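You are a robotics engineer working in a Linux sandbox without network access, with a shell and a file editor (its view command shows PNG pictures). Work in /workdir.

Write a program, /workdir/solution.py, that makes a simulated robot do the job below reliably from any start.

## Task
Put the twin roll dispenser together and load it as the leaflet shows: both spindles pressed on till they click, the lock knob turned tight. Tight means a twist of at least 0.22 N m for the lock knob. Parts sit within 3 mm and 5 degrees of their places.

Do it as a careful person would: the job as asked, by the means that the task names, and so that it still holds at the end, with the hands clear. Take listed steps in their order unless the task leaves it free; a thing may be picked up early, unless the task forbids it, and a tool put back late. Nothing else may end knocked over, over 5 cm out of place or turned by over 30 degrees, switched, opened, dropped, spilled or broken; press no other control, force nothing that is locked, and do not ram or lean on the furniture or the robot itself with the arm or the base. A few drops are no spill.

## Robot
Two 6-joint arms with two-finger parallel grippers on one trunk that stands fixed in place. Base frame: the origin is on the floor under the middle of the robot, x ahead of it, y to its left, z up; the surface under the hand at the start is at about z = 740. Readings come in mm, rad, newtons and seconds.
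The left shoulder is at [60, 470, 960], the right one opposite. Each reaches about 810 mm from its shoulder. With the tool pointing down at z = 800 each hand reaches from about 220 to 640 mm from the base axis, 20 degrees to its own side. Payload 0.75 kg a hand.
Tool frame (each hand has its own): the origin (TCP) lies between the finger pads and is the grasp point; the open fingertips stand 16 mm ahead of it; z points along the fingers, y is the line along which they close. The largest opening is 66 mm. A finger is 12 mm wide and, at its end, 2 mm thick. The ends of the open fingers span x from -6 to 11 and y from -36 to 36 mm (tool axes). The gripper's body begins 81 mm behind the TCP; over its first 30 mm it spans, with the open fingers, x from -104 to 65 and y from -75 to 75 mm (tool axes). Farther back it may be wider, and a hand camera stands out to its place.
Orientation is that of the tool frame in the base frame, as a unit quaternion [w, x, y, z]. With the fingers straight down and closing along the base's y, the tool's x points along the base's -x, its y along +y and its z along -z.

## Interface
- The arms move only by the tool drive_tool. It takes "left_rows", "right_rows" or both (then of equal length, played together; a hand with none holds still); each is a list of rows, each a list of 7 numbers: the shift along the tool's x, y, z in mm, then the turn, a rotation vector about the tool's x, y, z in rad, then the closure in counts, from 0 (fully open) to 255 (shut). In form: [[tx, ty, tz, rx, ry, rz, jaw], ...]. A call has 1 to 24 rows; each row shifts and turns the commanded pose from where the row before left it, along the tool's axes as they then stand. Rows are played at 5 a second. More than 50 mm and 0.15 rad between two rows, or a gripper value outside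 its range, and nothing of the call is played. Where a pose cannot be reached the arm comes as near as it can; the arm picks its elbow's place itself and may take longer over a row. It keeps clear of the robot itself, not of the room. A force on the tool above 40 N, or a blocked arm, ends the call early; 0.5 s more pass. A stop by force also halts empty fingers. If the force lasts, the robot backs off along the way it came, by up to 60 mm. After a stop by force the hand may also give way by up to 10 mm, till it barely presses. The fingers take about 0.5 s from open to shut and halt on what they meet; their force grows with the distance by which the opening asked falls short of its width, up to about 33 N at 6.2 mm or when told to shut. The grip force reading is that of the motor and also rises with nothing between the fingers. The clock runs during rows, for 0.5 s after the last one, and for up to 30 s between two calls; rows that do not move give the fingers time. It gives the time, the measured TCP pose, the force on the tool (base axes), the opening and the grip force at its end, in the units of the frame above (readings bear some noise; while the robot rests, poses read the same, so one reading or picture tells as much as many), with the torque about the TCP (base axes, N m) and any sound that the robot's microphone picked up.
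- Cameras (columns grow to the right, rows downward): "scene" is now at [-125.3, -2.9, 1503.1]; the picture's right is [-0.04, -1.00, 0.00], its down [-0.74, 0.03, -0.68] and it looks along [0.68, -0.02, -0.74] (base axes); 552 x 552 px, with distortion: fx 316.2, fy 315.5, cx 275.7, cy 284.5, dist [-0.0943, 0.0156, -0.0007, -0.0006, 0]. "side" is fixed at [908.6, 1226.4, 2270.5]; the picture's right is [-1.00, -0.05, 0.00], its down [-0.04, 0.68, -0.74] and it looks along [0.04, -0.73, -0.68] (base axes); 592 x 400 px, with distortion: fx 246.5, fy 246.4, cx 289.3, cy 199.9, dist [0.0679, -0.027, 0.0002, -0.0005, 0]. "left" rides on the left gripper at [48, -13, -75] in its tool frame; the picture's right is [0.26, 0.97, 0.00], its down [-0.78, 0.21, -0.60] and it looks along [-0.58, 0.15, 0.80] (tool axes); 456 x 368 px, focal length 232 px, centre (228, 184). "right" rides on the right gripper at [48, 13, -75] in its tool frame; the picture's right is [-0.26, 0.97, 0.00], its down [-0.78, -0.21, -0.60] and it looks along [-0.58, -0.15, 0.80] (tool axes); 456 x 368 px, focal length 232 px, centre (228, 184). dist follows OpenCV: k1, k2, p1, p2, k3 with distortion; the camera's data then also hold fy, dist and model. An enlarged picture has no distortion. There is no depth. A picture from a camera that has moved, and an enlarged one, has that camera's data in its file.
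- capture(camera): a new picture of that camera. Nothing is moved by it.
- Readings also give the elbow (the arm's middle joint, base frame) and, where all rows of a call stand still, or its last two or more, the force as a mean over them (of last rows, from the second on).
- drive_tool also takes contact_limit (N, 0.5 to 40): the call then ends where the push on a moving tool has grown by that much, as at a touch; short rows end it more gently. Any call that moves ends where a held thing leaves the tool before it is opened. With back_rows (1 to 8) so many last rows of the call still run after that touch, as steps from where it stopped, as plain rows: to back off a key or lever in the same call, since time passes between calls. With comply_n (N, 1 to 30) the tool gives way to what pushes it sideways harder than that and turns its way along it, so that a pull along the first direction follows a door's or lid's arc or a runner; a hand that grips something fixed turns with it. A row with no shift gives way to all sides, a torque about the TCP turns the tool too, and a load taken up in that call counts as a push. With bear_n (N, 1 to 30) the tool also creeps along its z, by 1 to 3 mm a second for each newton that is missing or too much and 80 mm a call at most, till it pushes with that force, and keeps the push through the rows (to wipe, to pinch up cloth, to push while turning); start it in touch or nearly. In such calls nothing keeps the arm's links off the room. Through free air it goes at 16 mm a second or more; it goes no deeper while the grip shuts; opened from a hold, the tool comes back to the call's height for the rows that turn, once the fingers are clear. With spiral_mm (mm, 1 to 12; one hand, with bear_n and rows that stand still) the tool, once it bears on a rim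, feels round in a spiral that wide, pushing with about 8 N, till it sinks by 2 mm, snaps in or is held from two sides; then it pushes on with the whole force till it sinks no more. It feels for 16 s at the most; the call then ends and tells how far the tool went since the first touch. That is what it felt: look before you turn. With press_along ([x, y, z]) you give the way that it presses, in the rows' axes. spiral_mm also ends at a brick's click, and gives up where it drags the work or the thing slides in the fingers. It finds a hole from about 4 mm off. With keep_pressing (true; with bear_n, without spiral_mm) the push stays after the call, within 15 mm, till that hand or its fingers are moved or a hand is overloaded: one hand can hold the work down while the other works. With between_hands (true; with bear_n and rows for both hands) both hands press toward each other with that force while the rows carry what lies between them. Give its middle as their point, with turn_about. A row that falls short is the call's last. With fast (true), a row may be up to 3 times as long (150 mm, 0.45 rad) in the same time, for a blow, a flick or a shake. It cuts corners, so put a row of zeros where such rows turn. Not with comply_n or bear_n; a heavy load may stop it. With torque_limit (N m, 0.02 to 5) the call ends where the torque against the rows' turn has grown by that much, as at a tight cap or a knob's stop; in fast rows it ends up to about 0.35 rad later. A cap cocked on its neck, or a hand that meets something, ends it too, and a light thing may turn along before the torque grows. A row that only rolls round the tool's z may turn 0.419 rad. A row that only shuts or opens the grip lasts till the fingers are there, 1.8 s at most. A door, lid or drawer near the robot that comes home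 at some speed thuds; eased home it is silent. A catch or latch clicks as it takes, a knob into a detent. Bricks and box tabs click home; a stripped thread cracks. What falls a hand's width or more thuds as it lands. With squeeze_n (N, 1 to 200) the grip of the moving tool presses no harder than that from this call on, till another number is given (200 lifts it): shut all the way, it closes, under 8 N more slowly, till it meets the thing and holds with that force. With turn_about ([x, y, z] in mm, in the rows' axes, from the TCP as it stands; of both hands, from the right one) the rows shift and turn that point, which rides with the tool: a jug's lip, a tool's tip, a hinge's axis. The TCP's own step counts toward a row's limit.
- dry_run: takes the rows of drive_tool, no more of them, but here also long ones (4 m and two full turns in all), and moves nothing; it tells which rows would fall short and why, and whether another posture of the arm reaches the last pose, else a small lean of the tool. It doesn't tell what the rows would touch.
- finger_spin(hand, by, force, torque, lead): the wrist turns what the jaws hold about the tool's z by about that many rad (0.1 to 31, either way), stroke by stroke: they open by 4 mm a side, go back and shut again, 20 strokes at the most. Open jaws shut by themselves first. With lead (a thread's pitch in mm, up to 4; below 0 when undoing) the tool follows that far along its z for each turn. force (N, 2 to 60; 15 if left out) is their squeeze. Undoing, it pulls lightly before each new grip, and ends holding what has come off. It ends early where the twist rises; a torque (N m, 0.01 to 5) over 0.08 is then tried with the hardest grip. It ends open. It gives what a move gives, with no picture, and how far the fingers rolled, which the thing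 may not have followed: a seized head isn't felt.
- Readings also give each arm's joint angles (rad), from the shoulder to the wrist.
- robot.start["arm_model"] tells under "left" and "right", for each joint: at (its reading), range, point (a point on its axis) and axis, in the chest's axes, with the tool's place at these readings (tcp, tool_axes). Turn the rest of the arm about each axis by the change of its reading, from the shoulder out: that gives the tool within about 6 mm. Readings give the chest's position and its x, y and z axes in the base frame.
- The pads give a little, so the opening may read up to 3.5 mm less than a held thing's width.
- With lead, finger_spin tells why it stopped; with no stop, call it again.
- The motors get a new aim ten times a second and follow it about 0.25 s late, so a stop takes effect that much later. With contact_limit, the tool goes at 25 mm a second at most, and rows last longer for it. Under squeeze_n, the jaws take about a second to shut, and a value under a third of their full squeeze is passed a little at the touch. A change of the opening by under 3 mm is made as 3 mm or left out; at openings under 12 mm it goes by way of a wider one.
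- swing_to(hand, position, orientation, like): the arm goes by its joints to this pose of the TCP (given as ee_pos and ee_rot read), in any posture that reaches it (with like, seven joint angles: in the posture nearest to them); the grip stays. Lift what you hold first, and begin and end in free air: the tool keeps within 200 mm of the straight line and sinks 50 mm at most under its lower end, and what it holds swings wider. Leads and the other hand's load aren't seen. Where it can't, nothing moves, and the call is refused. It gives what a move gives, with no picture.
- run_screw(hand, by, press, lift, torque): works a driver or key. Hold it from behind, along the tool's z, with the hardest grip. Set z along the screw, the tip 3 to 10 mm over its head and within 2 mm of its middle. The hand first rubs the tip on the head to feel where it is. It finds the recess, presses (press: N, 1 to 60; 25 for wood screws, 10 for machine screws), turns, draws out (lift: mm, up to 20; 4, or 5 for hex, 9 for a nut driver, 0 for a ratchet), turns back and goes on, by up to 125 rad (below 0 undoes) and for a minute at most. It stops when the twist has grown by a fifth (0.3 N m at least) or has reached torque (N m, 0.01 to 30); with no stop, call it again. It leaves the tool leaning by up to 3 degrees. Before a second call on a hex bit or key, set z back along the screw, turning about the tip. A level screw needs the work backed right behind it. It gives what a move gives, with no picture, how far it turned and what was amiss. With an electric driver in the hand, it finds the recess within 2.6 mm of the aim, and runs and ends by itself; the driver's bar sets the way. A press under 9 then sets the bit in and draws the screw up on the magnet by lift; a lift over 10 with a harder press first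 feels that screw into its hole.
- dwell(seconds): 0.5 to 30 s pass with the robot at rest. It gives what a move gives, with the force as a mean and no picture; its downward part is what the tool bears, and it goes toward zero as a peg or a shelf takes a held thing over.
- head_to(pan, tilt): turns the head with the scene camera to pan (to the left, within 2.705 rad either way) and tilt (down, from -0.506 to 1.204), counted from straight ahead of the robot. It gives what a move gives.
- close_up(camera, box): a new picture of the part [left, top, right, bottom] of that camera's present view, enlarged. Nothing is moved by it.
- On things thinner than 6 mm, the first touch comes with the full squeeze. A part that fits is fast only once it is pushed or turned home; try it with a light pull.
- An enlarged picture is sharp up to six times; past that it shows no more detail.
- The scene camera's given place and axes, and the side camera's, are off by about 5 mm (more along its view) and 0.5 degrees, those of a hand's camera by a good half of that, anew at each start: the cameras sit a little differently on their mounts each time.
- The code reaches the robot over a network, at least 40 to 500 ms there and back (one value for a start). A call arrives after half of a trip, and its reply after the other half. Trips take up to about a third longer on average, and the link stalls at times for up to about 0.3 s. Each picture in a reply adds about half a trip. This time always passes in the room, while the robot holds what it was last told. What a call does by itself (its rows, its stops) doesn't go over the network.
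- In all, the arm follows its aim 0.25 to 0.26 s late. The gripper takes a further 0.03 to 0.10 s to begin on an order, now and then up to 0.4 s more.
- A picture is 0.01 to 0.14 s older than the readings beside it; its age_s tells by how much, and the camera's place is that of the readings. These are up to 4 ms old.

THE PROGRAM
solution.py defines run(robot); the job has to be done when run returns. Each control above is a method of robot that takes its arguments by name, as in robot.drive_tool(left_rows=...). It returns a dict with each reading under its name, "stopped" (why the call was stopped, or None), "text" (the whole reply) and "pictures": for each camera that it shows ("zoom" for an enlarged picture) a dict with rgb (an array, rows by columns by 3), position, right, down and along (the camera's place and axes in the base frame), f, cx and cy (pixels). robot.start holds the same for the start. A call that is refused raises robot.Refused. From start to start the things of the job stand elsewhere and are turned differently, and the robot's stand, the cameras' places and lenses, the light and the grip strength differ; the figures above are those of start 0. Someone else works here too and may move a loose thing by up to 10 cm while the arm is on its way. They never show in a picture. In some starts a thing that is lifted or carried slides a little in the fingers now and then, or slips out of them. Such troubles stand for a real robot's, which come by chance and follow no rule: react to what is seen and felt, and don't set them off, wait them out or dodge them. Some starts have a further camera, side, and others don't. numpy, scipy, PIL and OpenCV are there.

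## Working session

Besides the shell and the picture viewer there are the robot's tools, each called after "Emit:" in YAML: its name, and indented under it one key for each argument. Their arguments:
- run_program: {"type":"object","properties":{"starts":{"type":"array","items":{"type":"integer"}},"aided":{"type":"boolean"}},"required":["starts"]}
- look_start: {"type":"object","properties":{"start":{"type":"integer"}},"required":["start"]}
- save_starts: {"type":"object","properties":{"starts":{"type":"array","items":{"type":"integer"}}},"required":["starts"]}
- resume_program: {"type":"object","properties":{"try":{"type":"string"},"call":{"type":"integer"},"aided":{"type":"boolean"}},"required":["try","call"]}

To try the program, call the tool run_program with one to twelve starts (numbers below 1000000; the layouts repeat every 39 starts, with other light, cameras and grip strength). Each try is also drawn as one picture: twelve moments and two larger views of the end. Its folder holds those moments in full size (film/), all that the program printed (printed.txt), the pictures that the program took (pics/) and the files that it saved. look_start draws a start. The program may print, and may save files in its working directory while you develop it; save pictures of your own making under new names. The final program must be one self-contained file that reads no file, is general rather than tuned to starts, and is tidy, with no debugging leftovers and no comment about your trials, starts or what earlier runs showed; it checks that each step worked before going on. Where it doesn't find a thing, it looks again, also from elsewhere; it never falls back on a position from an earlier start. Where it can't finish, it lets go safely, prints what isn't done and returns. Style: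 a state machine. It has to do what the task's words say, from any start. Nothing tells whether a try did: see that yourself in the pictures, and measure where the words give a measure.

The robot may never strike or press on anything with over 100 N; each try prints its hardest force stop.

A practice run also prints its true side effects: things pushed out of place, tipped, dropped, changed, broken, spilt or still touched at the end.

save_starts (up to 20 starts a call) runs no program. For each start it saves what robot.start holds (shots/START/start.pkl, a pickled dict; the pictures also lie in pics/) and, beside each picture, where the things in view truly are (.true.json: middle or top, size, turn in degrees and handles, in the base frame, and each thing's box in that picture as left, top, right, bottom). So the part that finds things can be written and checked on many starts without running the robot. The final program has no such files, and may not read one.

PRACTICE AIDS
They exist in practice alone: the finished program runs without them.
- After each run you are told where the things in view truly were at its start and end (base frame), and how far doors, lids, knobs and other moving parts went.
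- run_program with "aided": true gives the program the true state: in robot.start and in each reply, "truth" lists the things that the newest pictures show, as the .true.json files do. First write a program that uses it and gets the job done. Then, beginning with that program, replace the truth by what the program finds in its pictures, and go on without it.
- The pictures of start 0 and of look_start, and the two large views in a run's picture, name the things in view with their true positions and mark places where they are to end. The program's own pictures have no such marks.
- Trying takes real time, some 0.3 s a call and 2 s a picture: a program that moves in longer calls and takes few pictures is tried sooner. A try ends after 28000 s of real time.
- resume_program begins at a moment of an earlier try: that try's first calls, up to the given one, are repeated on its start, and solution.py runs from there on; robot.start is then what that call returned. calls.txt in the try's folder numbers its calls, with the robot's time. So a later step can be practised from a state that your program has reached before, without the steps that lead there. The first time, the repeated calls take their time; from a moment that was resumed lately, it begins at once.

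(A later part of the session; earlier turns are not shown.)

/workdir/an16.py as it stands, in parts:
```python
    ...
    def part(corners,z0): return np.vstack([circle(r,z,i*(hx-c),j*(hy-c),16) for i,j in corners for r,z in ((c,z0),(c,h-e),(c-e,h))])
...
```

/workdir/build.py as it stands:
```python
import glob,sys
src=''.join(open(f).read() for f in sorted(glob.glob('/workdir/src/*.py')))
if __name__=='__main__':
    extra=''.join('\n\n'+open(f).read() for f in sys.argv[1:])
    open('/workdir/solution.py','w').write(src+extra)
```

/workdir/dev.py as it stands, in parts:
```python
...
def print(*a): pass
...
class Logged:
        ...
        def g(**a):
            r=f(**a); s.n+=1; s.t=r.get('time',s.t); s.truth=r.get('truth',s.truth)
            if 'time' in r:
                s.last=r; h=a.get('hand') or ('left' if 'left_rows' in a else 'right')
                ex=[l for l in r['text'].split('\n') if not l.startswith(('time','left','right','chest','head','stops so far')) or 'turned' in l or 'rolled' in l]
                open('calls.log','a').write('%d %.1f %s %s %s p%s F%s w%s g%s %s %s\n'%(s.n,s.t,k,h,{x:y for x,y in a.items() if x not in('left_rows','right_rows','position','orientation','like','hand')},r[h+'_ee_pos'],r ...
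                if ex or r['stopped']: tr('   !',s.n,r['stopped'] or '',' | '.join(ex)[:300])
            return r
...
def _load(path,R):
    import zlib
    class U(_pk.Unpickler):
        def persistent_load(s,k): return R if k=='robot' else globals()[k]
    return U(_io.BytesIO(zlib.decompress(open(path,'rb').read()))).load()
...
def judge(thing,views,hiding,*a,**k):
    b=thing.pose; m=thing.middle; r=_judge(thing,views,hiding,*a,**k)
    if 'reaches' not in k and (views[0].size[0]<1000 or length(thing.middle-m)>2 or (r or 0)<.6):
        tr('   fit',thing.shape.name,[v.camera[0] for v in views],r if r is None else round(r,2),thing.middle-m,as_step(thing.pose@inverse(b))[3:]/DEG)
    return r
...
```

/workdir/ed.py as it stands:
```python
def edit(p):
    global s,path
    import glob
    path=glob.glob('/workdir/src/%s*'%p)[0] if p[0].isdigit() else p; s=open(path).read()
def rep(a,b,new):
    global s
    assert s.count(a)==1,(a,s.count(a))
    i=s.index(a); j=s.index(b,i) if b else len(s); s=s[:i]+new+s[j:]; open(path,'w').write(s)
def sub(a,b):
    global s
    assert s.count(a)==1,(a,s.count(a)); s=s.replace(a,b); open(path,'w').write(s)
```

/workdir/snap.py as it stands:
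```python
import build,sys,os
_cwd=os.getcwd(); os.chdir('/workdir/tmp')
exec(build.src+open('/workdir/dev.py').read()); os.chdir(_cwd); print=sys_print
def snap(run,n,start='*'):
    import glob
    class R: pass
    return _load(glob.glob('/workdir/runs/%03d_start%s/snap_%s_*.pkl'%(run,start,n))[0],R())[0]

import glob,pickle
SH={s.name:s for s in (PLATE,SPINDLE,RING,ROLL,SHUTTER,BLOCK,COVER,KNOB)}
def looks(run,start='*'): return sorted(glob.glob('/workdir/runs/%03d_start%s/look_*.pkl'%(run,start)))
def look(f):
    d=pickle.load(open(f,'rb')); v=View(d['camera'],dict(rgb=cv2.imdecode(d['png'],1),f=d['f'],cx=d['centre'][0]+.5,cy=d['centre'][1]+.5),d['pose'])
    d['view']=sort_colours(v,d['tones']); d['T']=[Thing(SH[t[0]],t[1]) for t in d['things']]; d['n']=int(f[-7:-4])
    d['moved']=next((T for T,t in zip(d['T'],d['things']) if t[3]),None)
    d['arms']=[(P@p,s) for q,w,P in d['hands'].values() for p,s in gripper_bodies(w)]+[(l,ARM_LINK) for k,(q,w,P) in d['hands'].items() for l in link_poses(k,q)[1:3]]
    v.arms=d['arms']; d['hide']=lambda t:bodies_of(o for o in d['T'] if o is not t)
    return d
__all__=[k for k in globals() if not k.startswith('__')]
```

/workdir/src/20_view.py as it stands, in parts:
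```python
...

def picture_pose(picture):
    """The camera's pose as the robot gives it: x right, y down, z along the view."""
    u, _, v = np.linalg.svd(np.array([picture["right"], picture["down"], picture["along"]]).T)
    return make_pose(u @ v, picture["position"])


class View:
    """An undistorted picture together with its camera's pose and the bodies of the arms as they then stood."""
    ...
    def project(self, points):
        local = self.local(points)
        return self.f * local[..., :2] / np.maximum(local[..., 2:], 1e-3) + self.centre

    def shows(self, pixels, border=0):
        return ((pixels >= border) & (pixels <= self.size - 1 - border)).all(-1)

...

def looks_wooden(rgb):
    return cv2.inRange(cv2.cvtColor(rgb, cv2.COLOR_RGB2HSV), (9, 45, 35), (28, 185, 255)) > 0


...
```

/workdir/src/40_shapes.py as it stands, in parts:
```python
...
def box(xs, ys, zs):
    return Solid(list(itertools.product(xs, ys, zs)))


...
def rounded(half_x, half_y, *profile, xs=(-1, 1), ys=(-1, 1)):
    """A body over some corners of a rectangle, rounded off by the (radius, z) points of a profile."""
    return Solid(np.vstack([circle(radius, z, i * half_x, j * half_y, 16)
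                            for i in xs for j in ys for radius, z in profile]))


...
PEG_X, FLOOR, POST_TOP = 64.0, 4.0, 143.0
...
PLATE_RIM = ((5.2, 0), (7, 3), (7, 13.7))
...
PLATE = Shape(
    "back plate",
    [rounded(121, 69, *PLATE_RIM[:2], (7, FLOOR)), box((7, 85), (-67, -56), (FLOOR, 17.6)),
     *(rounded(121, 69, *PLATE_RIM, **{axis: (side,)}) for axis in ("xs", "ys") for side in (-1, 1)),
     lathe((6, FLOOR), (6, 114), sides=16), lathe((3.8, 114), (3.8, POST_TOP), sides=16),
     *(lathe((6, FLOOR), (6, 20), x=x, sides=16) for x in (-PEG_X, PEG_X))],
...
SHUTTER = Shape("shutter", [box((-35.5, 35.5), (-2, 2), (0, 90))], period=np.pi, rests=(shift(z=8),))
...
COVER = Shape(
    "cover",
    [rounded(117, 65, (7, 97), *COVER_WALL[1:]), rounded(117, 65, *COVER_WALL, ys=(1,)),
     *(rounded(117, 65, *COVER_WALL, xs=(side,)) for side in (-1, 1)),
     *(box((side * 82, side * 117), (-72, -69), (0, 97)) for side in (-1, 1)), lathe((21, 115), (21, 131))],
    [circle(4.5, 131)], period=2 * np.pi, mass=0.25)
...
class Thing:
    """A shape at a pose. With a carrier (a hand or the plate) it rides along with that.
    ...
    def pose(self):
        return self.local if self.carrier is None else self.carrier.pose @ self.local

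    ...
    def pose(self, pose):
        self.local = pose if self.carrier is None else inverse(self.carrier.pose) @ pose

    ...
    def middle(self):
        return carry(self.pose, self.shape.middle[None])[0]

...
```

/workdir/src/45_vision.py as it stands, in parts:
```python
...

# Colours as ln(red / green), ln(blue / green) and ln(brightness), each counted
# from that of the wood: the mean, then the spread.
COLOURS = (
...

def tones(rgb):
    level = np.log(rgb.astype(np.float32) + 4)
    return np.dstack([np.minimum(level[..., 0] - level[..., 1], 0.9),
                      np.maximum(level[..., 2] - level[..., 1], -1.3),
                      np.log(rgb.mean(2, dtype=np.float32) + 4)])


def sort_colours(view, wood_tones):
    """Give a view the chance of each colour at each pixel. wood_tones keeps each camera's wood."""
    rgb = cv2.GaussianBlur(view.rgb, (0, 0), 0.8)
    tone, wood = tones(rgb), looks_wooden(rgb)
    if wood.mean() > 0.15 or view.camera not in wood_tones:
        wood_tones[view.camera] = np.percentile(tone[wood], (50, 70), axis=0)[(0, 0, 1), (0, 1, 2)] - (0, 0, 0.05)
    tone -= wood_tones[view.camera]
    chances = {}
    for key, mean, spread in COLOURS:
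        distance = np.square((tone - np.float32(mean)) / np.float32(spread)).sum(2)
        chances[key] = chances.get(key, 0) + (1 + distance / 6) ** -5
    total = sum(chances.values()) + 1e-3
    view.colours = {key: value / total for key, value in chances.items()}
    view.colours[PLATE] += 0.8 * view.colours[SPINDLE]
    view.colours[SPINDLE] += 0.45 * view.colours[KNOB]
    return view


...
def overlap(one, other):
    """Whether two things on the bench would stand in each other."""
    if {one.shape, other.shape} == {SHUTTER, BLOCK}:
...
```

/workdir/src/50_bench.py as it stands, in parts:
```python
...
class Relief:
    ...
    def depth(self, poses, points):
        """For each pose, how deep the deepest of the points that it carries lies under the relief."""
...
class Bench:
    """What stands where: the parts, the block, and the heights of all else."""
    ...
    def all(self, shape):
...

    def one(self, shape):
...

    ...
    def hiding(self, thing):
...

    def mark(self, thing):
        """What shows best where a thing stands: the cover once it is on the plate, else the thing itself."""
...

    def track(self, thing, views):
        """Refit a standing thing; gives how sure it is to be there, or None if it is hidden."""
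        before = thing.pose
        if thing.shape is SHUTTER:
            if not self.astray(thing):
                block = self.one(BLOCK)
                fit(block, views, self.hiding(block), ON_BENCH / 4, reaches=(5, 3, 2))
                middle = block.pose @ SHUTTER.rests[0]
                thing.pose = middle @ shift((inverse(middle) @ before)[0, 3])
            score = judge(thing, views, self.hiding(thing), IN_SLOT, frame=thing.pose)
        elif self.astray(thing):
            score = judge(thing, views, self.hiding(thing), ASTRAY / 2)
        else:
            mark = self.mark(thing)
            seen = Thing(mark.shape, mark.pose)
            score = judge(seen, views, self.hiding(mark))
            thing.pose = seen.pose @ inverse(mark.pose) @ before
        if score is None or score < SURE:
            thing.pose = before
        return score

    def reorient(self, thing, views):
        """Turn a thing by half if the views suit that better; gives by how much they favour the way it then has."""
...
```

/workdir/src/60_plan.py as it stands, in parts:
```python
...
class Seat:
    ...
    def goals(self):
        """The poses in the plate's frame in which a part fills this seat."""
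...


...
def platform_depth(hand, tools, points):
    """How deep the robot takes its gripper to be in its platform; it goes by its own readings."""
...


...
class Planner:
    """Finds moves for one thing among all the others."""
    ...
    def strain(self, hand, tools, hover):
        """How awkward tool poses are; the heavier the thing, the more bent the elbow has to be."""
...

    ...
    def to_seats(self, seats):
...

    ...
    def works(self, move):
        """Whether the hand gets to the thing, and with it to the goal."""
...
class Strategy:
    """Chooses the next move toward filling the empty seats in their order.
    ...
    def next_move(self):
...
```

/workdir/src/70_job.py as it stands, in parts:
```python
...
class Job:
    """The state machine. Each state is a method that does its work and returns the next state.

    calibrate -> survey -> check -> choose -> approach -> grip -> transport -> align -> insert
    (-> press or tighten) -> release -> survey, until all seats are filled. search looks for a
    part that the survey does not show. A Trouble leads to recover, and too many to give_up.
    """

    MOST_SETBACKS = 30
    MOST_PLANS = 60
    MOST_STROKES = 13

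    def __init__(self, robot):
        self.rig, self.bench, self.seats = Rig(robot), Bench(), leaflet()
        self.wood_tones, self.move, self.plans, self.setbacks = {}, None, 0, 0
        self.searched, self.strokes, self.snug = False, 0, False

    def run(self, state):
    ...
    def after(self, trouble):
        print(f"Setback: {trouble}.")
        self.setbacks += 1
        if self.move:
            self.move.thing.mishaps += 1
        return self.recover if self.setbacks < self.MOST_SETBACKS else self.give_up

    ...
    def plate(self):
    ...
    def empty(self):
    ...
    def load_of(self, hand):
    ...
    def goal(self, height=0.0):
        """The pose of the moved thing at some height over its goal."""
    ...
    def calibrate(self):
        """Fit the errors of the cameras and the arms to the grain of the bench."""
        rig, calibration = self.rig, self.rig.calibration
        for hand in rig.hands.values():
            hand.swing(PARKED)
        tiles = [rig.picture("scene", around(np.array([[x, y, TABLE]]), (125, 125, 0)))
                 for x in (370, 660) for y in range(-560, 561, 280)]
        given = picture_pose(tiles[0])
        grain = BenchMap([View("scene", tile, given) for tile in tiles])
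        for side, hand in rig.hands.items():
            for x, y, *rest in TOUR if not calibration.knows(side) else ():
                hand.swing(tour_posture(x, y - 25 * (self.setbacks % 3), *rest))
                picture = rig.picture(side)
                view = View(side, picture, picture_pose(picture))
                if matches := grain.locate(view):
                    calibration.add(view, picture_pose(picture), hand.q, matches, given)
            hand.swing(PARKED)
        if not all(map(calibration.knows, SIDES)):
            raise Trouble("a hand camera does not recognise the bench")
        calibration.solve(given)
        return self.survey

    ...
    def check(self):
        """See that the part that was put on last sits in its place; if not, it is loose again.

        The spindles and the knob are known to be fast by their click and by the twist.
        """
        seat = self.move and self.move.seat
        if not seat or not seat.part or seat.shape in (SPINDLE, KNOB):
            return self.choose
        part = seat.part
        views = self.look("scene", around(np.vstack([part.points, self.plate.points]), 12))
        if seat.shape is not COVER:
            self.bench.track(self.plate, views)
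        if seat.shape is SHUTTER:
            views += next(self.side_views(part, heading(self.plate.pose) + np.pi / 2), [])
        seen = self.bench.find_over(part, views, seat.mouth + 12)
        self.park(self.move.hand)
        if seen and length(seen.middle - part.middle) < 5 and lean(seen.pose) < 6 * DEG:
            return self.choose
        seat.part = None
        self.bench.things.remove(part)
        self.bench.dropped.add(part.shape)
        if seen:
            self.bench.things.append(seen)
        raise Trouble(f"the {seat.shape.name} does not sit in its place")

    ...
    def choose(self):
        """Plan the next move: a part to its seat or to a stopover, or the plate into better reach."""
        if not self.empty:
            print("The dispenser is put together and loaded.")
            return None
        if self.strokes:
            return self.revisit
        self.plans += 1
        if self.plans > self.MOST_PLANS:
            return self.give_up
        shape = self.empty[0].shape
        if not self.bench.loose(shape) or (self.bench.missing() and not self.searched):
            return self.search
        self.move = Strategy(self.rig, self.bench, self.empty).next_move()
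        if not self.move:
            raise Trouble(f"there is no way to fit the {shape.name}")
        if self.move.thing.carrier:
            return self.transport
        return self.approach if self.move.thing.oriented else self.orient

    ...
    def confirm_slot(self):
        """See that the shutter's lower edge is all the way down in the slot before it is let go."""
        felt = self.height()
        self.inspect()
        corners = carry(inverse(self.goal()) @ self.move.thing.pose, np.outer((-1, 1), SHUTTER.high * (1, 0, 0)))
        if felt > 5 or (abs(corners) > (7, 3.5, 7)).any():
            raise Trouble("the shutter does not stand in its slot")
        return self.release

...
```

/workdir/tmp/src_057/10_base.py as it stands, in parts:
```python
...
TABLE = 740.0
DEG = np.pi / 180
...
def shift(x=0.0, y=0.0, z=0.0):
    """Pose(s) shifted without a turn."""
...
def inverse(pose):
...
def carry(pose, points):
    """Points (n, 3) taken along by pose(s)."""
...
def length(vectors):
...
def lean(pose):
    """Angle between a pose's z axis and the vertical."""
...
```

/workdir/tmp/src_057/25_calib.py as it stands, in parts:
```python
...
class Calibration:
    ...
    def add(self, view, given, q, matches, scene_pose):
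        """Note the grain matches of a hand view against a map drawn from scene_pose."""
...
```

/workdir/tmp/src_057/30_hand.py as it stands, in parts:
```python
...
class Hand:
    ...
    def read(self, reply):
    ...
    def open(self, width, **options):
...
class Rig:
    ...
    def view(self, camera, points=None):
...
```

View /workdir/tmp/a.png

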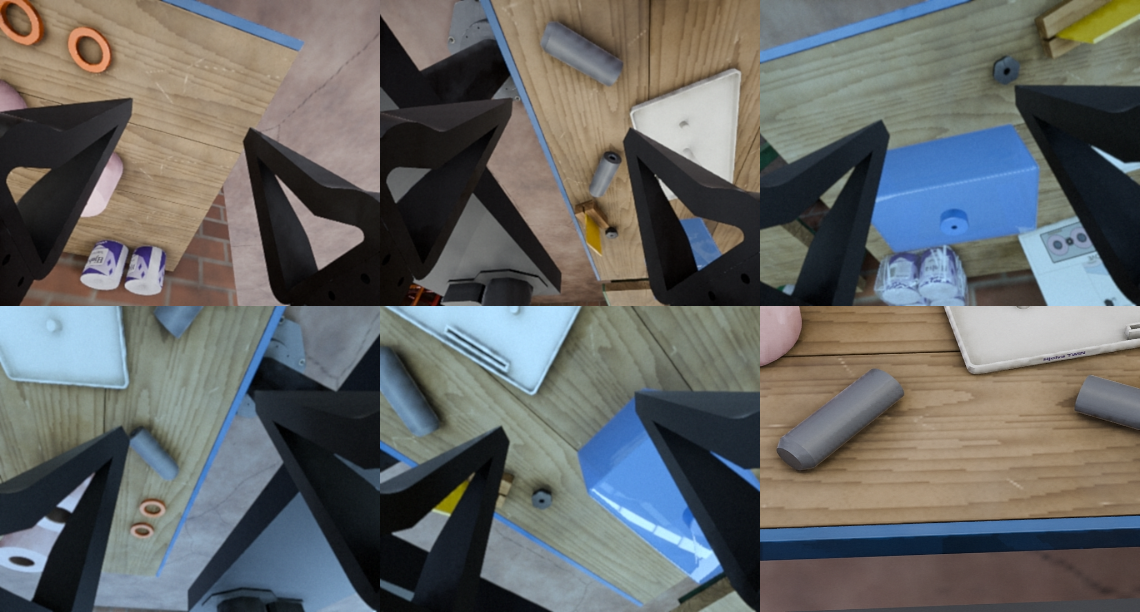

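```bash
cd /workdir && cat src/30_hand.py | sed -n '1,241p'
```

```text
# -------------------------------------------------------------------- hands

class Trouble(Exception):
    """A move did not go as planned; the job takes stock before it goes on."""


def joint_loads(side, q, load):
    """Torques (N m) that the arm's weight and a load (kg) put on the joints."""
    links = link_poses(side, q)
    masses = ((1, 0.8, (42, 0, 210)), (2, 0.6, (0, 0, 150)), (4, 0.9, (0, 0, 90)), (5, load, (0, 0, HAND)))
    torques = np.zeros(np.shape(q))
    for joint, axis in ((1, Y), (2, Y), (3, Z), (4, Y)):
        link = links[joint]
        direction = link[..., :3, axis] * (SIDES[side] if axis == Z else 1)
        for carrier, mass, centre in masses:
            if carrier >= joint:
                arm = carry(links[carrier], np.array([centre]))[..., 0, :] - link[..., :3, 3]
                torques[..., joint] -= 0.00981 * mass * np.cross(direction, arm)[..., 2]
    return torques


def between(start, end, steps):
    """Poses along the straight way from one pose to another, without the first."""
    spin = as_step(inverse(start) @ end)[3:]
    return np.array([make_pose(start[:3, :3] @ cv2.Rodrigues(spin * t)[0],
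                               start[:3, 3] + t * (end[:3, 3] - start[:3, 3]))
                     for t in np.arange(1, steps + 1) / steps])


class Hand:
    """One arm with its gripper, steered to true poses in spite of its soft joints.

    A joint rests short of its command by a sag that grows with its torque and by
    a band of friction on the side that it came from. The commands lead by both,
    and what is left over is learnt from move to move.
    """

    SAG = np.array([0, 2.8, 2.6, 3.0, 3.0, 0]) / 1000
    BAND = np.array([1.0, 3.0, 2.0, 1.2, 1.5, 1.5]) / 1000
    BAND_PER_TORQUE = np.array([0, 1.25, 1.2, 0, 0, 0]) / 1000
    OPENING = 66.0
    ROLL_RANGE = 2.7

    def __init__(self, rig, side):
        self.rig, self.side = rig, side
        self.read(rig.robot.start)
        self.command = self.read_pose
        self.ways, self.extra_sag, self.extra_band = np.zeros((3, 6))
        self.jaw, self.load = 0, 0.0

    def read(self, reply):
        w, x, y, z = reply[self.side + "_ee_rot"]
        self.read_pose = make_pose(Rotation.from_quat([x, y, z, w]).as_matrix(), reply[self.side + "_ee_pos"])
        self.q = joints_for(self.side, self.read_pose)
        if np.isnan(self.q).any():
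            self.q = np.delete(reply[self.side + "_joint angles"], 2)
        self.width = reply[self.side + "_grip_width"]
        self.force = reply.get(self.side + "_mean force", reply[self.side + "_ft_force"])[2]
        self.twist = reply[self.side + "_wrist_torque"][2]

    @property
    def pose(self):
        return self.rig.calibration.tool(self.side, self.q)

    @property
    def rolled(self):
        """How far the wrist is turned about the tool's z axis."""
        return SIDES[self.side] * self.q[5]

    def bodies(self, camera):
        """What of this arm may hide things from a camera."""
        bodies = [(self.pose @ pose, solid) for pose, solid in gripper_bodies(self.width)]
        if camera == self.side:
            return bodies[:2]
        return bodies + [(link, ARM_LINK) for link in link_poses(self.side, self.q)[1:3]]

    def wrists(self, poses):
        """Where the wrist is for some tool poses, from the shoulder."""
        return (inverse(self.rig.calibration.mount[self.side]) @ poses @ shift(z=-HAND))[..., :3, 3] - shoulder(self.side)

    def joints(self, poses, stretch=602.0):
        """Joint readings for true poses, as near as the arm comes.

        It draws in to keep the wrist within a stretch of the shoulder; at the wrist's limit the tool leans.
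        """
        wrist = self.wrists(poses)
        spare = np.sqrt(np.maximum(stretch ** 2 - wrist[..., 2] ** 2, 0)) - length(wrist[..., :2])
        inward = np.minimum(spare, 0)[..., None] * unit(wrist[..., :2])
        q = self.rig.calibration.joints(self.side, shift(inward[..., 0], inward[..., 1]) @ poses)
        q[..., 4] = np.minimum(q[..., 4], JOINT_HIGH[4] + 0.07)
        return q

    def commands(self, path, push=0.0):
        """Commanded poses that take the joints along a path, with some downward push (N) to spare."""
        ways = []
        for step in np.diff(np.vstack([self.q, path]), axis=0):
            self.ways = np.where(abs(step) > 1e-3, np.sign(step), self.ways)
            ways.append(self.ways)
        torques = joint_loads(self.side, path, self.load - push / 9.81)
        band = self.BAND + self.BAND_PER_TORQUE * abs(torques) + self.extra_band
        return tool_pose(self.side, path - self.SAG * torques + self.extra_sag + np.array(ways) * band)

    def learn(self, target):
        miss = np.clip(target - self.q, -0.012, 0.012)
        self.extra_sag = np.clip(self.extra_sag + 0.6 * miss, -0.03, 0.03)
        self.extra_band = np.clip(self.extra_band + 0.08 * miss * self.ways, -self.BAND, 2 * self.BAND)

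    def drive(self, rows, **options):
        """Play rows of six numbers at the present jaw; gives the last reply."""
        rows = [[*map(float, row), self.jaw] for row in rows]
        for first in range(0, len(rows), 24):
            reply = self.rig.act("drive_tool", **{self.side + "_rows": rows[first:first + 24]}, **options)
            if reply["stopped"]:
                self.command = self.read_pose
                break
        return reply

    def follow(self, poses, push=None):
        """Take the tool through true poses: with a push where it may touch, else through free air.

        The straighter the elbow, the slower it goes, as the joints' friction then reads as a large force.
        """
        path = self.joints(poses)
        rows = []
        for command, elbow in zip(self.commands(path, push or 0.0), path[:, 2]):
            step = as_step(inverse(self.command) @ command)
            pace = np.interp(elbow, (0.7, 1.4), (0.15, 1)) if push is None else 1
            parts = int(max(length(step[:3]) / 48, length(step[3:]) / 0.145) / pace) + 1
            for pose in between(self.command, command, parts):
                rows.append(as_step(inverse(self.command) @ pose))
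                self.command = pose
        reply = self.drive(rows + [np.zeros(6)] * 2)
        if push is None:
            if reply["stopped"]:
                raise Trouble(f"the {self.side} hand was stopped: {reply['stopped']}")
            if length(self.pose[:3, 3] - poses[-1, :3, 3]) > 30:
                self.command = self.read_pose
                raise Trouble(f"the {self.side} hand did not get to its aim")
            self.learn(path[-1])
        return reply

    def go(self, pose, pace=20.0, push=None):
        """Move straight to a true pose, by pace mm a row at most."""
        step = as_step(inverse(self.pose) @ pose)
        steps = int(max(length(step[:3]) / pace, length(step[3:]) / 0.1)) + 2
        return self.follow(between(self.pose, pose, steps), push)

    def settle(self, pose, tolerance=0.6, point=(0, 0, 0)):
        """Go to a pose and correct until a point of the tool is within the tolerance."""
        point = np.array([point], float)
        for _ in range(5):
            miss = (carry(pose, point) - carry(self.pose, point))[0]
            if length(as_step(inverse(self.pose) @ pose)[3:]) > 0.008:
                self.go(pose)
            elif length(miss * [1, 1, 0.4]) > tolerance:
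                self.go(shift(*miss) @ self.pose)
            else:
                break

    def bear_down(self, force):
        """Push down on what is held until the force shows."""
        rest = shift(z=-2) @ self.pose
        for push in range(force, force + 30, 6):
            if self.force < force:
                self.go(rest, push=push)

    def roll(self, angle, pace, **options):
        """Turn the wrist alone, by pace rad a row at most."""
        rows = int(abs(angle) / pace) + 1
        self.command = self.command @ turn(Z, angle)
        return self.drive([[0, 0, 0, 0, 0, angle / rows]] * rows + [np.zeros(6)] * 2, **options)

    def swing(self, q):
        """Go by the joints to a posture."""
        self.command = self.commands(np.array([q]))[0]
        x, y, z, w = Rotation.from_matrix(self.command[:3, :3]).as_quat()
        reply = self.rig.act("swing_to", hand=self.side, position=self.command[:3, 3].tolist(),
                             orientation=[w, x, y, z], like=np.insert(q, 2, 0).tolist())
        if reply["stopped"]:
            self.command = self.read_pose
            raise Trouble(f"the {self.side} arm was stopped: {reply['stopped']}")

    def counts(self, width):
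        return int(round(255 * (1 - width / self.OPENING)))

    def open(self, width, **options):
        self.jaw = self.counts(width)
        return self.drive([np.zeros(6)] * 2, **options)


class Rig:
    """The robot with its calibration: both hands and the cameras."""

    def __init__(self, robot):
        self.robot, self.calibration = robot, Calibration()
        self.hands = {side: Hand(self, side) for side in SIDES}
        self.lenses = {camera: dict(robot.start["pictures"][camera]) for camera in ("scene", *SIDES)}
        self.mounts = {side: inverse(hand.read_pose) @ picture_pose(self.lenses[side])
                       for side, hand in self.hands.items()}

    def act(self, control, **arguments):
        try:
            reply = getattr(self.robot, control)(**arguments)
        except self.robot.Refused as refusal:
            raise Trouble(f"{control} was refused: {refusal}") from None
        for hand in self.hands.values():
            hand.read(reply)
        return reply

    def camera_pose(self, camera, picture=None):
        """True pose of a camera, now or when it took a picture."""
        if camera == "scene":
            return self.calibration.camera_pose(camera, picture_pose(picture or self.lenses[camera]))
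        hand = self.hands[camera]
        given = picture_pose(picture) if picture else hand.read_pose @ self.mounts[camera]
        return self.calibration.camera_pose(camera, given, hand.q)

    def picture(self, camera, points=None):
        """A hand camera's whole picture, or any camera's enlarged one around some points."""
        if points is None:
            return self.robot.capture(camera=camera)["pictures"][camera]
        lens = self.lenses[camera]
        size = np.array(lens["rgb"].shape[1::-1])
        local = carry(inverse(self.camera_pose(camera)), np.asarray(points, float))
        local[:, 2] = np.maximum(local[:, 2], 0.58 * length(local[:, :2]))
        matrix = np.array([[lens["f"], 0, lens["cx"]], [0, lens.get("fy", lens["f"]), lens["cy"]], [0, 0, 1]])
        pixels = cv2.projectPoints(local, np.zeros(3), np.zeros(3), matrix,
                                   np.array(lens.get("dist", np.zeros(5))))[0][:, 0]
        low, high = np.clip(pixels.min(0), 0, size), np.clip(pixels.max(0), 0, size)
        if (high - low).min() < 1:
            return None
        extent = size * np.clip(((high - low) / size).max(), 0.17, 1)
        corner = np.clip((low + high - extent) / 2, 0, size - extent)
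        box = np.round(np.r_[corner, corner + extent]).astype(int).tolist()
        return self.robot.close_up(camera=camera, box=box)["pictures"]["zoom"]

    def view(self, camera, points=None):
        picture = self.picture(camera, points)
        return picture and View(camera, picture, self.camera_pose(camera, picture))
```

```bash
cd /workdir && cat > an39.py <<'E'
from snap import *
import json,os
def load(f):
    j=json.load(open(f[:-4]+'.json')); return j,cv2.imread(f)[...,::-1]
def mode(ch):
    H,ex,ey=np.histogram2d(*ch.T,bins=100,range=[(-1,1),(-1.2,.8)]); H=cv2.GaussianBlur(H,(0,0),1.5); i,j=np.unravel_index(H.argmax(),H.shape)
    m=np.array([ex[i],ey[j]])+.01; k=(abs(ch-m)<(.06,.1)).all(1); return np.median(ch[k],0),k.mean()
P=np.stack(np.meshgrid(np.arange(330,700,6),np.arange(-650,650,6),[TABLE]),-1).reshape(-1,3)
seen=set(); R={k:[] for k in('scene','left','right')}
for d in sorted(glob.glob('shots/*')+glob.glob('runs/*')):
    s=d.split('start')[-1].split('/')[-1]
    if s in seen or not os.path.exists(d+'/pics/000_left.png'): continue
    seen.add(s)
    for c in R:
        j,rgb=load(d+'/pics/000_%s.png'%c)
        if len(seen)==1 and c=='scene': print(list(j))
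        j=dict(j,rgb=rgb); j.setdefault('f',j.get('fx'))
        v=View(c,j,picture_pose(j)); px=v.project(P); px=px[v.shows(px)].round().astype(int)
        t=tones(cv2.blur(v.rgb,(3,3)))[px[:,1],px[:,0]]; t=t[t[:,2]>np.log(60)]
        m,share=mode(t[:,:2]); R[c].append((*m,share,np.exp(np.median(t[:,2])),int(s)))
for c,a in R.items():
    a=np.array(a); print(c,len(a)); print(np.percentile(a[:,:4],(0,5,25,50,75,95,100),axis=0).T)
    o=np.argsort(-abs(a[:,0]-a[:,1]-np.median(a[:,0]-a[:,1])))[:5]; print(a[o])
E
python3 an39.py
```

```text
['position', 'right', 'down', 'along', 'f', 'cx', 'cy', 'fy', 'dist', 'model', 'age_s']
scene 91
[[  0.09   0.13   0.15   0.17   0.19   0.22   0.23]
 [ -0.36  -0.29  -0.26  -0.25  -0.23  -0.21  -0.18]
 [  0.47   0.53   0.56   0.59   0.63   0.67   0.69]
 [113.67 120.17 128.17 133.   139.5  156.33 175.67]]
[[   0.1    -0.19    0.64  138.33    2.  ]
 [   0.09   -0.2     0.56  142.67   12.  ]
 [   0.23   -0.3     0.59  125.     31.  ]
 [   0.17   -0.36    0.57  131.33   22.  ]
 [   0.13   -0.18    0.64  144.   1021.  ]]
left 91
[[  0.11   0.13   0.15   0.16   0.18   0.21   0.31]
 [ -0.31  -0.28  -0.25  -0.23  -0.22  -0.19  -0.16]
 [  0.51   0.55   0.6    0.63   0.68   0.73   0.83]
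 [ 99.   120.5  125.33 135.33 142.   155.   175.67]]
[[   0.31   -0.31    0.63  159.33    1.  ]
 [   0.21   -0.29    0.71  127.33 1014.  ]
 [   0.22   -0.27    0.51  142.     10.  ]
 [   0.12   -0.19    0.7   138.67   11.  ]
 [   0.11   -0.2     0.61  135.33  129.  ]]
right 91
[[ -0.05   0.15   0.16   0.18   0.19   0.22   0.28]
 [ -0.42  -0.31  -0.28  -0.27  -0.25  -0.23  -0.12]
 [  0.42   0.47   0.55   0.59   0.63   0.69   0.75]
 [111.   114.   123.   130.33 137.5  152.33 160.  ]]
[[  -0.05   -0.12    0.61  121.    147.  ]
 [   0.28   -0.35    0.57  111.67    9.  ]
 [   0.2    -0.42    0.52  128.   1031.  ]
 [   0.21   -0.34    0.58  114.67  146.  ]
 [   0.21   -0.32    0.54  129.     17.  ]]
```

```bash
cd /workdir && cat > e.py <<'E'
from ed import *
edit('40')
sub('''    [rounded(121, 69, *PLATE_RIM[:2], (7, FLOOR)), box((7, 85), (-67, -56), (FLOOR, 17.6)),''',
    '''    [box((-118, 118), (-66, 66), (1, FLOOR)), box((7, 85), (-67, -56), (FLOOR, 17.6)),''')
edit('20')
sub('''def looks_wooden(rgb):''','''def tones(rgb):
    """Colours as ln(red / green), ln(blue / green) and ln(brightness)."""
    level = np.log(rgb.astype(np.float32) + 4)
    return np.dstack([np.minimum(level[..., 0] - level[..., 1], 0.9),
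                      np.maximum(level[..., 2] - level[..., 1], -1.3),
                      np.log(rgb.mean(2, dtype=np.float32) + 4)])


def white_balance(view):
    """Factors for red, green and blue that give the wood, the colour that prevails on the bench, its usual tone."""
    x, y = np.mgrid[330:700:12, -650:650:12].reshape(2, -1)
    pixels = view.project(np.c_[x, y, np.full(len(x), TABLE)])
    columns, rows = pixels[view.shows(pixels)].round().astype(int).T
    tone = tones(cv2.blur(view.rgb, (3, 3)))[rows, columns]
    tone = tone[tone[:, 2] > tone[:, 2].mean() - 0.5, :2]
    alike = (abs(tone - tone[:, None]) < (0.04, 0.06)).all(2)
    red, blue = WOOD_TONE - np.median(tone[alike[alike.sum(1).argmax()]], 0)
    return np.exp(np.array([red, 0, blue]) - max(red, 0, blue))


def looks_wooden(rgb):''')
sub('''def picture_pose(picture):''','''WOOD_TONE = np.array([0.17, -0.25])


def picture_pose(picture):''')
edit('45')
rep('def tones(rgb):','def sort_colours','')
sub('''# Colours as ln(red / green), ln(blue / green) and ln(brightness), each counted
# from that of the wood: the mean, then the spread.''','''# The tones of all things, counted from that of the wood: the mean, then the spread.''')
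edit('30')
sub('''        self.mounts = {side:''','''        self.gains = {camera: white_balance(View(camera, picture, picture_pose(picture)))
                      for camera, picture in self.lenses.items()}
        self.mounts = {side:''')
sub('''            return self.robot.capture(camera=camera)["pictures"][camera]''','''            return self.balanced(camera, self.robot.capture(camera=camera)["pictures"][camera])''')
sub('''        return self.robot.close_up(camera=camera, box=box)["pictures"]["zoom"]
''','''        return self.balanced(camera, self.robot.close_up(camera=camera, box=box)["pictures"]["zoom"])

    def balanced(self, camera, picture):
        return {**picture, "rgb": np.uint8(np.rint(picture["rgb"][..., :3] * self.gains[camera]))}
''')
E
python3 e.py; cat ed.py; cat > an40.py <<'E'
from snap import *
import json,os
def load(f):
    j=json.load(open(f[:-4]+'.json')); j['rgb']=cv2.imread(f)[...,::-1]; return j
seen=set(); R={k:[] for k in('scene','left','right')}
for d in sorted(glob.glob('shots/*')+glob.glob('runs/*')):
    s=d.split('start')[-1].split('/')[-1]
    if s in seen or not os.path.exists(d+'/pics/000_left.png'): continue
    seen.add(s)
    for c in R:
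        j=load(d+'/pics/000_%s.png'%c); v=View(c,j,picture_pose(j)); g=np.log(white_balance(v))
        L=v.rgb.mean(2).astype(np.float32); hp=abs(L-cv2.medianBlur(L,3)); sm=cv2.GaussianBlur(L,(0,0),2); flat=length(np.dstack(np.gradient(sm)))<.4
        noise=np.std((L-cv2.blur(L,(3,3)))[flat])
        g1=length(np.dstack(np.gradient(L))); g2=length(np.dstack(np.gradient(sm))); e=(g2>np.percentile(g2,99))
        R[c].append((g[0]-g[1],g[2]-g[1],noise,np.percentile(g1[e],80)/np.percentile(g2[e],80),int(s)))
for c,a in R.items():
    a=np.array(a); print(c,len(a)); print(np.percentile(a[:,:4],(0,5,25,50,75,95,100),axis=0).T)
    print('noisiest',a[np.argsort(-a[:,2])[:4],4],'softest',a[np.argsort(a[:,3])[:4],4])
E
python3 an40.py
```

```text
def edit(p):
    global s,path
    import glob
    path=glob.glob('/workdir/src/%s*'%p)[0] if p[0].isdigit() else p; s=open(path).read()
def rep(a,b,new):
    global s
    assert s.count(a)==1,(a,s.count(a))
    i=s.index(a); j=s.index(b,i) if b else len(s); s=s[:i]+new+s[j:]; open(path,'w').write(s)
def sub(a,b):
    global s
    assert s.count(a)==1,(a,s.count(a)); s=s.replace(a,b); open(path,'w').write(s)
scene 91
[[-0.06 -0.05 -0.02  0.    0.02  0.04  0.08]
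 [-0.08 -0.04 -0.02 -0.    0.01  0.04  0.11]
 [ 0.8   0.84  1.11  1.32  1.54  1.87  2.16]
 [ 2.3   2.39  2.5   2.7   2.92  3.08  3.14]]
noisiest [  32.  101.    5. 1023.] softest [   7. 1015.  106.   31.]
left 91
[[-0.14 -0.04 -0.01  0.01  0.02  0.04  0.06]
 [-0.09 -0.07 -0.04 -0.02 -0.    0.02  0.06]
 [ 0.79  0.98  1.39  1.8   2.59  2.94  4.13]
 [ 1.84  1.98  2.23  2.66  3.11  3.51  3.8 ]]
noisiest [  36.  100.   16. 1026.] softest [   3. 1031.   77. 1017.]
right 91
[[-0.11 -0.05 -0.02 -0.01  0.01  0.02  0.23]
 [-0.13 -0.02  0.    0.02  0.03  0.06  0.18]
 [ 0.76  1.11  1.51  1.97  2.4   3.07  3.6 ]
 [ 1.82  1.97  2.33  2.64  3.03  3.45  3.7 ]]
noisiest [  16. 1014.   13.    8.] softest [  2. 100.  42.   6.]
```

```bash
cd /workdir && grep -n -m1 -B22 -A6 "no way to fit" runs/059_start134/trace.txt | cut -c1-170; ls runs/059_start134 | grep choose | sort -t_ -k2 -n | tr '\n' ' '
```

```text
328-450 873s slot_in
329-    451 p0 to 22 rel [-12.5   1.7  22.1] [-0.2  7.9  0. ] F [-4.22, -8.81, -0.15] w 2.80
330-    452 p0 to 18 rel [-12.5   0.4  15.1] [-0.4  8.   0.1] F [2.8, 5.31, 1.1] w 2.80
331-    453 p0 to 11 rel [-9.5 -0.  12.5] [-0.4  7.7 -0. ] F [-1.29, -2.91, 1.46] w 2.80
332-    454 p0 to 12 rel [-5.   1.2 17.6] [-0.5  6.3  0. ] F [-0.32, -2.19, -2.54] w 2.80
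333-    455 p0 to 7 rel [-1.6  0.2 13.4] [-0.2 -1.5  0.1] F [4.71, 10.32, 2.47] w 2.80
334-    456 p0 to 4 rel [ 6.5 -1.8 11.5] [-0.2 -1.2 -0. ] F [-2.92, -5.5, 5.89] w 2.80
335-    457 p0 to 2 rel [ 4.7 -1.6  7.2] [-0.4 -1.   0.1] F [0.56, 2.23, 6.83] w 2.80
336-    458 p0 to -2 rel [ 6.4 -1.   3.9] [-0.4 -1.4  0.3] F [2.84, 6.46, 8.92] w 2.80
337-    459 p0 to -2 rel [ 3.8 -0.7  3.7] [-0.3 -0.9  0.3] F [-0.94, -2.59, 7.32] w 2.80
338-    460 p5 to -1 rel [0.7 0.2 0.3] [-0.2 -0.2  0.2] F [-1.87, -2.47, 7.41] w 2.80
339-    461 p5 to -2 rel [ 1.4 -0.  -0.3] [-0.2 -0.2  0.2] F [-3.48, -7.35, 5.19] w 2.80
340-    slot_in rel [-3.9  1.2 -0.3] [-0.2 -0.2  0.2] F [-3.48, -7.35, 5.19] w 2.80
341-461 895s confirm_slot
342-   fit back plate ['r', 's'] 0.85 [-2.79 -5.11  0.  ] [0.   0.   0.63]
343-   fit shutter ['r', 's'] 0.96 [-1.21 -5.94  8.24] [-12.49   2.39   0.03]
344-TROUBLE the shutter does not stand in its slot
345-    confirm_slot rel [-13.5  -0.3   9. ] [-0.6 12.5 -0.4] F [-3.48, -7.35, 5.19] w 2.80
346-463 895s recover
347-463 895s survey
348-471 917s check
349-471 917s choose
350:TROUBLE there is no way to fit the shutter
351-471 917s recover
352-471 917s survey
353-476 924s check
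354-476 924s choose
355-TROUBLE there is no way to fit the shutter
356-476 924s recover
snap_58_choose.pkl snap_86_choose.pkl snap_115_choose.pkl snap_142_choose.pkl snap_177_choose.pkl snap_195_choose.pkl snap_219_choose.pkl snap_257_choose.pkl snap_305_choose.pkl snap_349_choose.pkl snap_390_choose.pkl snap_431_choose.pkl snap_471_choose.pkl snap_476_choose.pkl snap_481_choose.pkl snap_486_choose.pkl snap_491_choose.pkl snap_496_choose.pkl snap_501_choose.pkl snap_506_choose.pkl snap_511_choose.pkl snap_516_choose.pkl snap_521_choose.pkl snap_526_choose.pkl snap_531_choose.pkl snap_536_choose.pkl snap_541_choose.pkl snap_546_choose.pkl snap_551_choose.pkl snap_556_choose.pkl snap_561_choose.pkl snap_566_choose.pkl snap_571_choose.pkl snap_576_choose.pkl snap_581_choose.pkl snap_586_choose.pkl snap_591_choose.pkl snap_596_choose.pkl snap_601_choose.pkl snap_606_choose.pkl 
```

```bash
cd /workdir && sed -n '/^431 /,/^450 /p' runs/059_start134/trace.txt | cut -c1-150; cat > an41.py <<'E'
from snap import *
import sys
for s in (125,134,137,143,144,145,148):
    L=open('runs/059_start%d/trace.txt'%s).read().split('\n'); i=next(i for i,l in enumerate(L) if 'no way to fit' in l); n=int(L[i-1].split()[0])
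    J=snap(59,n,s) if 0 else _load(glob.glob('runs/059_start%d/snap_%d_choose.pkl'%(s,n))[0],type('R',(),{})())[0]
    t=J.bench.one(SHUTTER); seat=J.empty[0]; P=Planner(J.rig,J.bench,t); h=t.carrier
    if not h: print(s,'not held'); continue
    tools=J.plate.pose@seat.goals()@P.grips[0]
    print(s,h.side,'grip',P.grips[0][:3,3].round(1),'lean',(180-lean(P.grips[0])/DEG).round(1),'mish',t.mishaps,'strain',P.strain(h,tools,24),'depth',P.tight.depth(tools,P.points),'plat',platform_depth(h,tools,P.points),[P.works(m) for m in P.to_seats([seat])])
E
sed -i 's/^from snap import \*/from snap import *\nfrom snap import _load/' an41.py; python3 an41.py
```

```text
431 830s choose
431 830s approach shutter right seat cost 1.3 pitch 0->0 rise 0
   fit shutter ['r', 's'] 0.98 [ 0.19 -0.17 -0.  ] [ 0.12 -0.31  0.16]
435 844s grip
    w 2.80
440 852s transport
442 863s align
   fit back plate ['r', 's'] 0.88 [-0.08 -0.07  0.  ] [ 0.    0.   -0.01]
   fit shutter ['r', 's'] 0.97 [-0.08  0.63  0.38] [ 0.03 -0.45 -0.32]
   fit back plate ['r', 's'] 0.88 [0.03 0.03 0.  ] [0.   0.   0.01]
   fit shutter ['r', 's'] 0.91 [-0.05 -0.05 -0.64] [-0.42  0.29 -0.13]
    align rel [ 0.2 -0.4 21.4] [ 0.2 -0.1 -0.3] F [6.14, 13.4, -1.61] w 2.80
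450 873s slot_in
125 right grip [-22.   -0.3  87. ] lean 8.6 mish 17 strain [0.02 0.01] depth [ 5.2  37.14] plat [-814.85 -813.75] []
134 right grip [28.4  0.  86.2] lean 13.1 mish 1 strain [ inf 0.03] depth [39.59 19.93] plat [-813.12 -813.08] []
137 right grip [27.  -0.5 90.8] lean 19.8 mish 4 strain [0.1 inf] depth [ 35.62 -20.19] plat [-816.07 -821.36] []
143 right grip [30.9  0.1 89.2] lean 0.5 mish 4 strain [inf  0.] depth [34.87 13.32] plat [-819.07 -819.07] []
144 right grip [30.9  0.  86.1] lean 0.4 mish 1 strain [1.41 0.  ] depth [37.95 16.53] plat [ -83.96 -812.8 ] []
145 right grip [-29.    0.1  91.6] lean 36.3 mish 9 strain [ inf 0.63] depth [ 1.77 35.23] plat [-814.52 -814.88] []
148 right grip [31.6 -0.2 88.2] lean 3.3 mish 5 strain [0.15 0.  ] depth [36.33 15.2 ] plat [-815.13 -815.22] []
```

```bash
cd /workdir && cat > an42.py <<'E'
from snap import *
import sys
rng=np.random.default_rng(0); bad=n=0
for f in looks(59)+looks(57):
    d=pickle.load(open(f,'rb'))
    if d['state']!='check' or d['camera']!='scene' or d['n']>520: continue
    d=look(f); p=next(t for t in d['T'] if t.shape is PLATE)
    if any(t.shape is COVER and overlap(t,p) for t in d['T']): continue
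    out=[]
    for dx,dy in ((0,0),(2.5,0),(-2.5,0),(0,3),(5,-3)):
        s=Thing(PLATE,shift(dx,dy)@p.pose); sc=judge(s,[d['view']],d['hide'](p),reaches=(8,4,2,1.5)); out.append((*(s.pose-p.pose)[:2,3],sc))
    out=np.array(out); n+=1
    if np.ptp(out[:,:2],axis=0).max()>.7: bad+=1; print(f[5:],out[:,0].round(1),out[:,2].round(2))
print(bad,n)
E
python3 an42.py
```

```text
Traceback (most recent call last):
  File "/workdir/an42.py", line 6, in <module>
    if d['state']!='check' or d['camera']!='scene' or d['n']>520: continue
                                                      ~^^^^^
KeyError: 'n'
```

```bash
cd /workdir && sed -i "s/or d\['n'\]>520/or int(f.split('_')[-1][:-4])>520/" an42.py && python3 an42.py
```

```text
dir/runs/059_start138/look_404.pkl [0.  0.  0.  0.  2.6] [0.84 0.84 0.84 0.84 0.67]
dir/runs/059_start142/look_499.pkl [2.  2.  1.3 2.  2. ] [0.69 0.69 0.66 0.69 0.69]
dir/runs/059_start143/look_294.pkl [-0.2 -0.2 -0.2 -0.2  2.3] [0.78 0.78 0.78 0.78 0.73]
dir/runs/059_start143/look_332.pkl [-0.1 -0.1 -0.1 -0.1  2.3] [0.78 0.78 0.78 0.78 0.71]
dir/runs/059_start144/look_412.pkl [ 2.4  2.4 -0.2  2.4  2.4] [0.69 0.68 0.77 0.69 0.69]
dir/runs/059_start146/look_397.pkl [-0.4 -0.4 -0.4 -0.4  2.3] [0.83 0.83 0.83 0.83 0.67]
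6 94
```

```bash
cd /workdir && cat > e.py <<'E'
from ed import *
edit('50')
sub('''            score = judge(seen, views, self.hiding(mark))
''','''            score = judge(seen, views, self.hiding(mark))
            if score and mark.shape is PLATE:
                # The plate's near edge allows a second, poorer fit a little beyond the true one.
                nearer = Thing(PLATE, shift(-2.5) @ seen.pose)
                if (other := judge(nearer, views, self.hiding(mark), reaches=(2, 1.5)) or 0) > score + 0.02:
                    score, seen = other, nearer
''')
edit('70')
sub('''    MOST_SETBACKS = 30
''','''    MOST_SETBACKS = 12
''')
sub('''self.plans, self.setbacks = {}, None, 0, 0''','''self.plans, self.setbacks = {}, None, 0, []''')
sub('''        print(f"Setback: {trouble}.")
        self.setbacks += 1
''','''        """Count a setback against the present step of the leaflet; gives the state that deals with it."""
        print(f"Setback: {trouble}.")
        self.setbacks.append(len(self.empty))
''')
sub('''self.recover if self.setbacks < self.MOST_SETBACKS''','''self.recover if self.setbacks.count(len(self.empty)) < self.MOST_SETBACKS''')
sub('''(self.setbacks % 3)''','''(len(self.setbacks) % 3)''')
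sub('''        if seen and length(seen.middle - part.middle) < 5 and lean(seen.pose) < 6 * DEG:''',
    '''        if seen and seen.middle[2] < part.middle[2] + 5 and lean(seen.pose) < 6 * DEG:''')
sub('''        self.move = Strategy(self.rig, self.bench, self.empty).next_move()
''','''        unfinished = self.move if self.move and self.load_of(self.move.hand) else None
        self.move = Strategy(self.rig, self.bench, self.empty).next_move() or unfinished
''')
sub('''        corners = carry(inverse(self.goal()) @ self.move.thing.pose, np.outer((-1, 1), SHUTTER.high * (1, 0, 0)))
        if felt > 5 or (abs(corners) > (7, 3.5, 7)).any():''','''        corners = np.outer((-1, 1), SHUTTER.high * (1, 0, 0))
        misses = carry(inverse(self.goal()) @ self.move.thing.pose, corners) - corners
        if felt > 5 or (abs(misses) > (7, 3.5, 7)).any():''')
E
python3 e.py && cat > an42.py <<'E'
from snap import *
import sys
bad=n=0
for f in looks(59)+looks(57):
    d=pickle.load(open(f,'rb'))
    if d['state']!='check' or d['camera']!='scene' or int(f.split('_')[-1][:-4])>520: continue
    d=look(f); p=next(t for t in d['T'] if t.shape is PLATE); B=Bench(); B.things=d['T']; p0=p.pose
    if any(t.shape is COVER and overlap(t,p) for t in d['T']): continue
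    out=[]
    for dx,dy in ((0,0),(2.5,0),(-2.5,0),(0,3),(5,-3)):
        p.pose=shift(dx,dy)@p0; sc=B.track(p,[d['view']]); out.append((*(p.pose-p0)[:2,3],sc))
    out=np.array(out); n+=1
    if np.ptp(out[:,:2],axis=0).max()>.7 or out[:,2].min()<.72: bad+=1; print(f[5:],out[:,0].round(1),out[:,2].round(2))
print(bad,n)
E
python3 an42.py; grep -h -A4 "confirm_slot$" runs/059_start*/trace.txt | grep "confirm_slot rel" | cut -c1-70 | awk 'NR%3==0' | head -24
```

```text
0 94
    confirm_slot rel [1.2 1.9 0.4] [ 0.1 -0.9  0.7] F [0.84, 0.92, 11.
    confirm_slot rel [1.7 1.8 0.5] [-0.2 -1.1  0.3] F [-1.2, -2.15, 9.
    confirm_slot rel [-1.2 -7.2 -0.4] [ 0. -1.  0.] F [1.69, 2.58, 9.3
    confirm_slot rel [ 2.  -0.7  0.1] [-0.1 -0.7  0.3] F [1.85, 1.61, 
    confirm_slot rel [-2.8  0.1  0.9] [ 0.4 -0.2  0.8] F [3.1, 6.62, 1
    confirm_slot rel [ 0.1 -0.2  1.7] [-0.2  2.8 -0.8] F [5.12, 5.7, 1
    confirm_slot rel [-11.8 -25.4  -0.1] [-0.6  0.6  0.2] F [-6.84, -1
    confirm_slot rel [-2.9  0.2  2.4] [0.1 1.3 0.4] F [-0.21, 0.83, 12
    confirm_slot rel [-7.   1.4  0.6] [ 0.1  2.1 -0.1] F [-0.9, -1.47,
    confirm_slot rel [-5.3  1.9  2.1] [ 0.2  2.4 -0.1] F [-3.34, -5.86
    confirm_slot rel [-3.2  1.1  1.4] [ 0.1  1.3 -0. ] F [0.83, 1.42, 
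    confirm_slot rel [-3.7 -0.1 -1.1] [-0.1  0.4 -0.2] F [-3.5, -4.8, 
    confirm_slot rel [-2.   0.3 -1.4] [-0.   1.3 -0.6] F [-5.24, -7.6,
    confirm_slot rel [-13.5  -0.3   9. ] [-0.6 12.5 -0.4] F [-3.48, -7
    confirm_slot rel [ 4.7  4.3 15.3] [ 0.3 -0.2 -0.1] F [6.78, 3.63, 
    confirm_slot rel [-0.4 -0.1 -0.3] [-0.4 -0.1  0.2] F [-3.84, -8.75
    confirm_slot rel [-0.1 -2.1 -0.2] [ 0.1 -0.2  0.3] F [2.38, 7.33, 
    confirm_slot rel [ 7.7  8.6 -0.5] [-0.2  0.2  0. ] F [2.98, 2.49, 
    confirm_slot rel [-1.3 -0.3 -0.1] [0.1 0.8 0.2] F [6.41, 7.88, -0.
```

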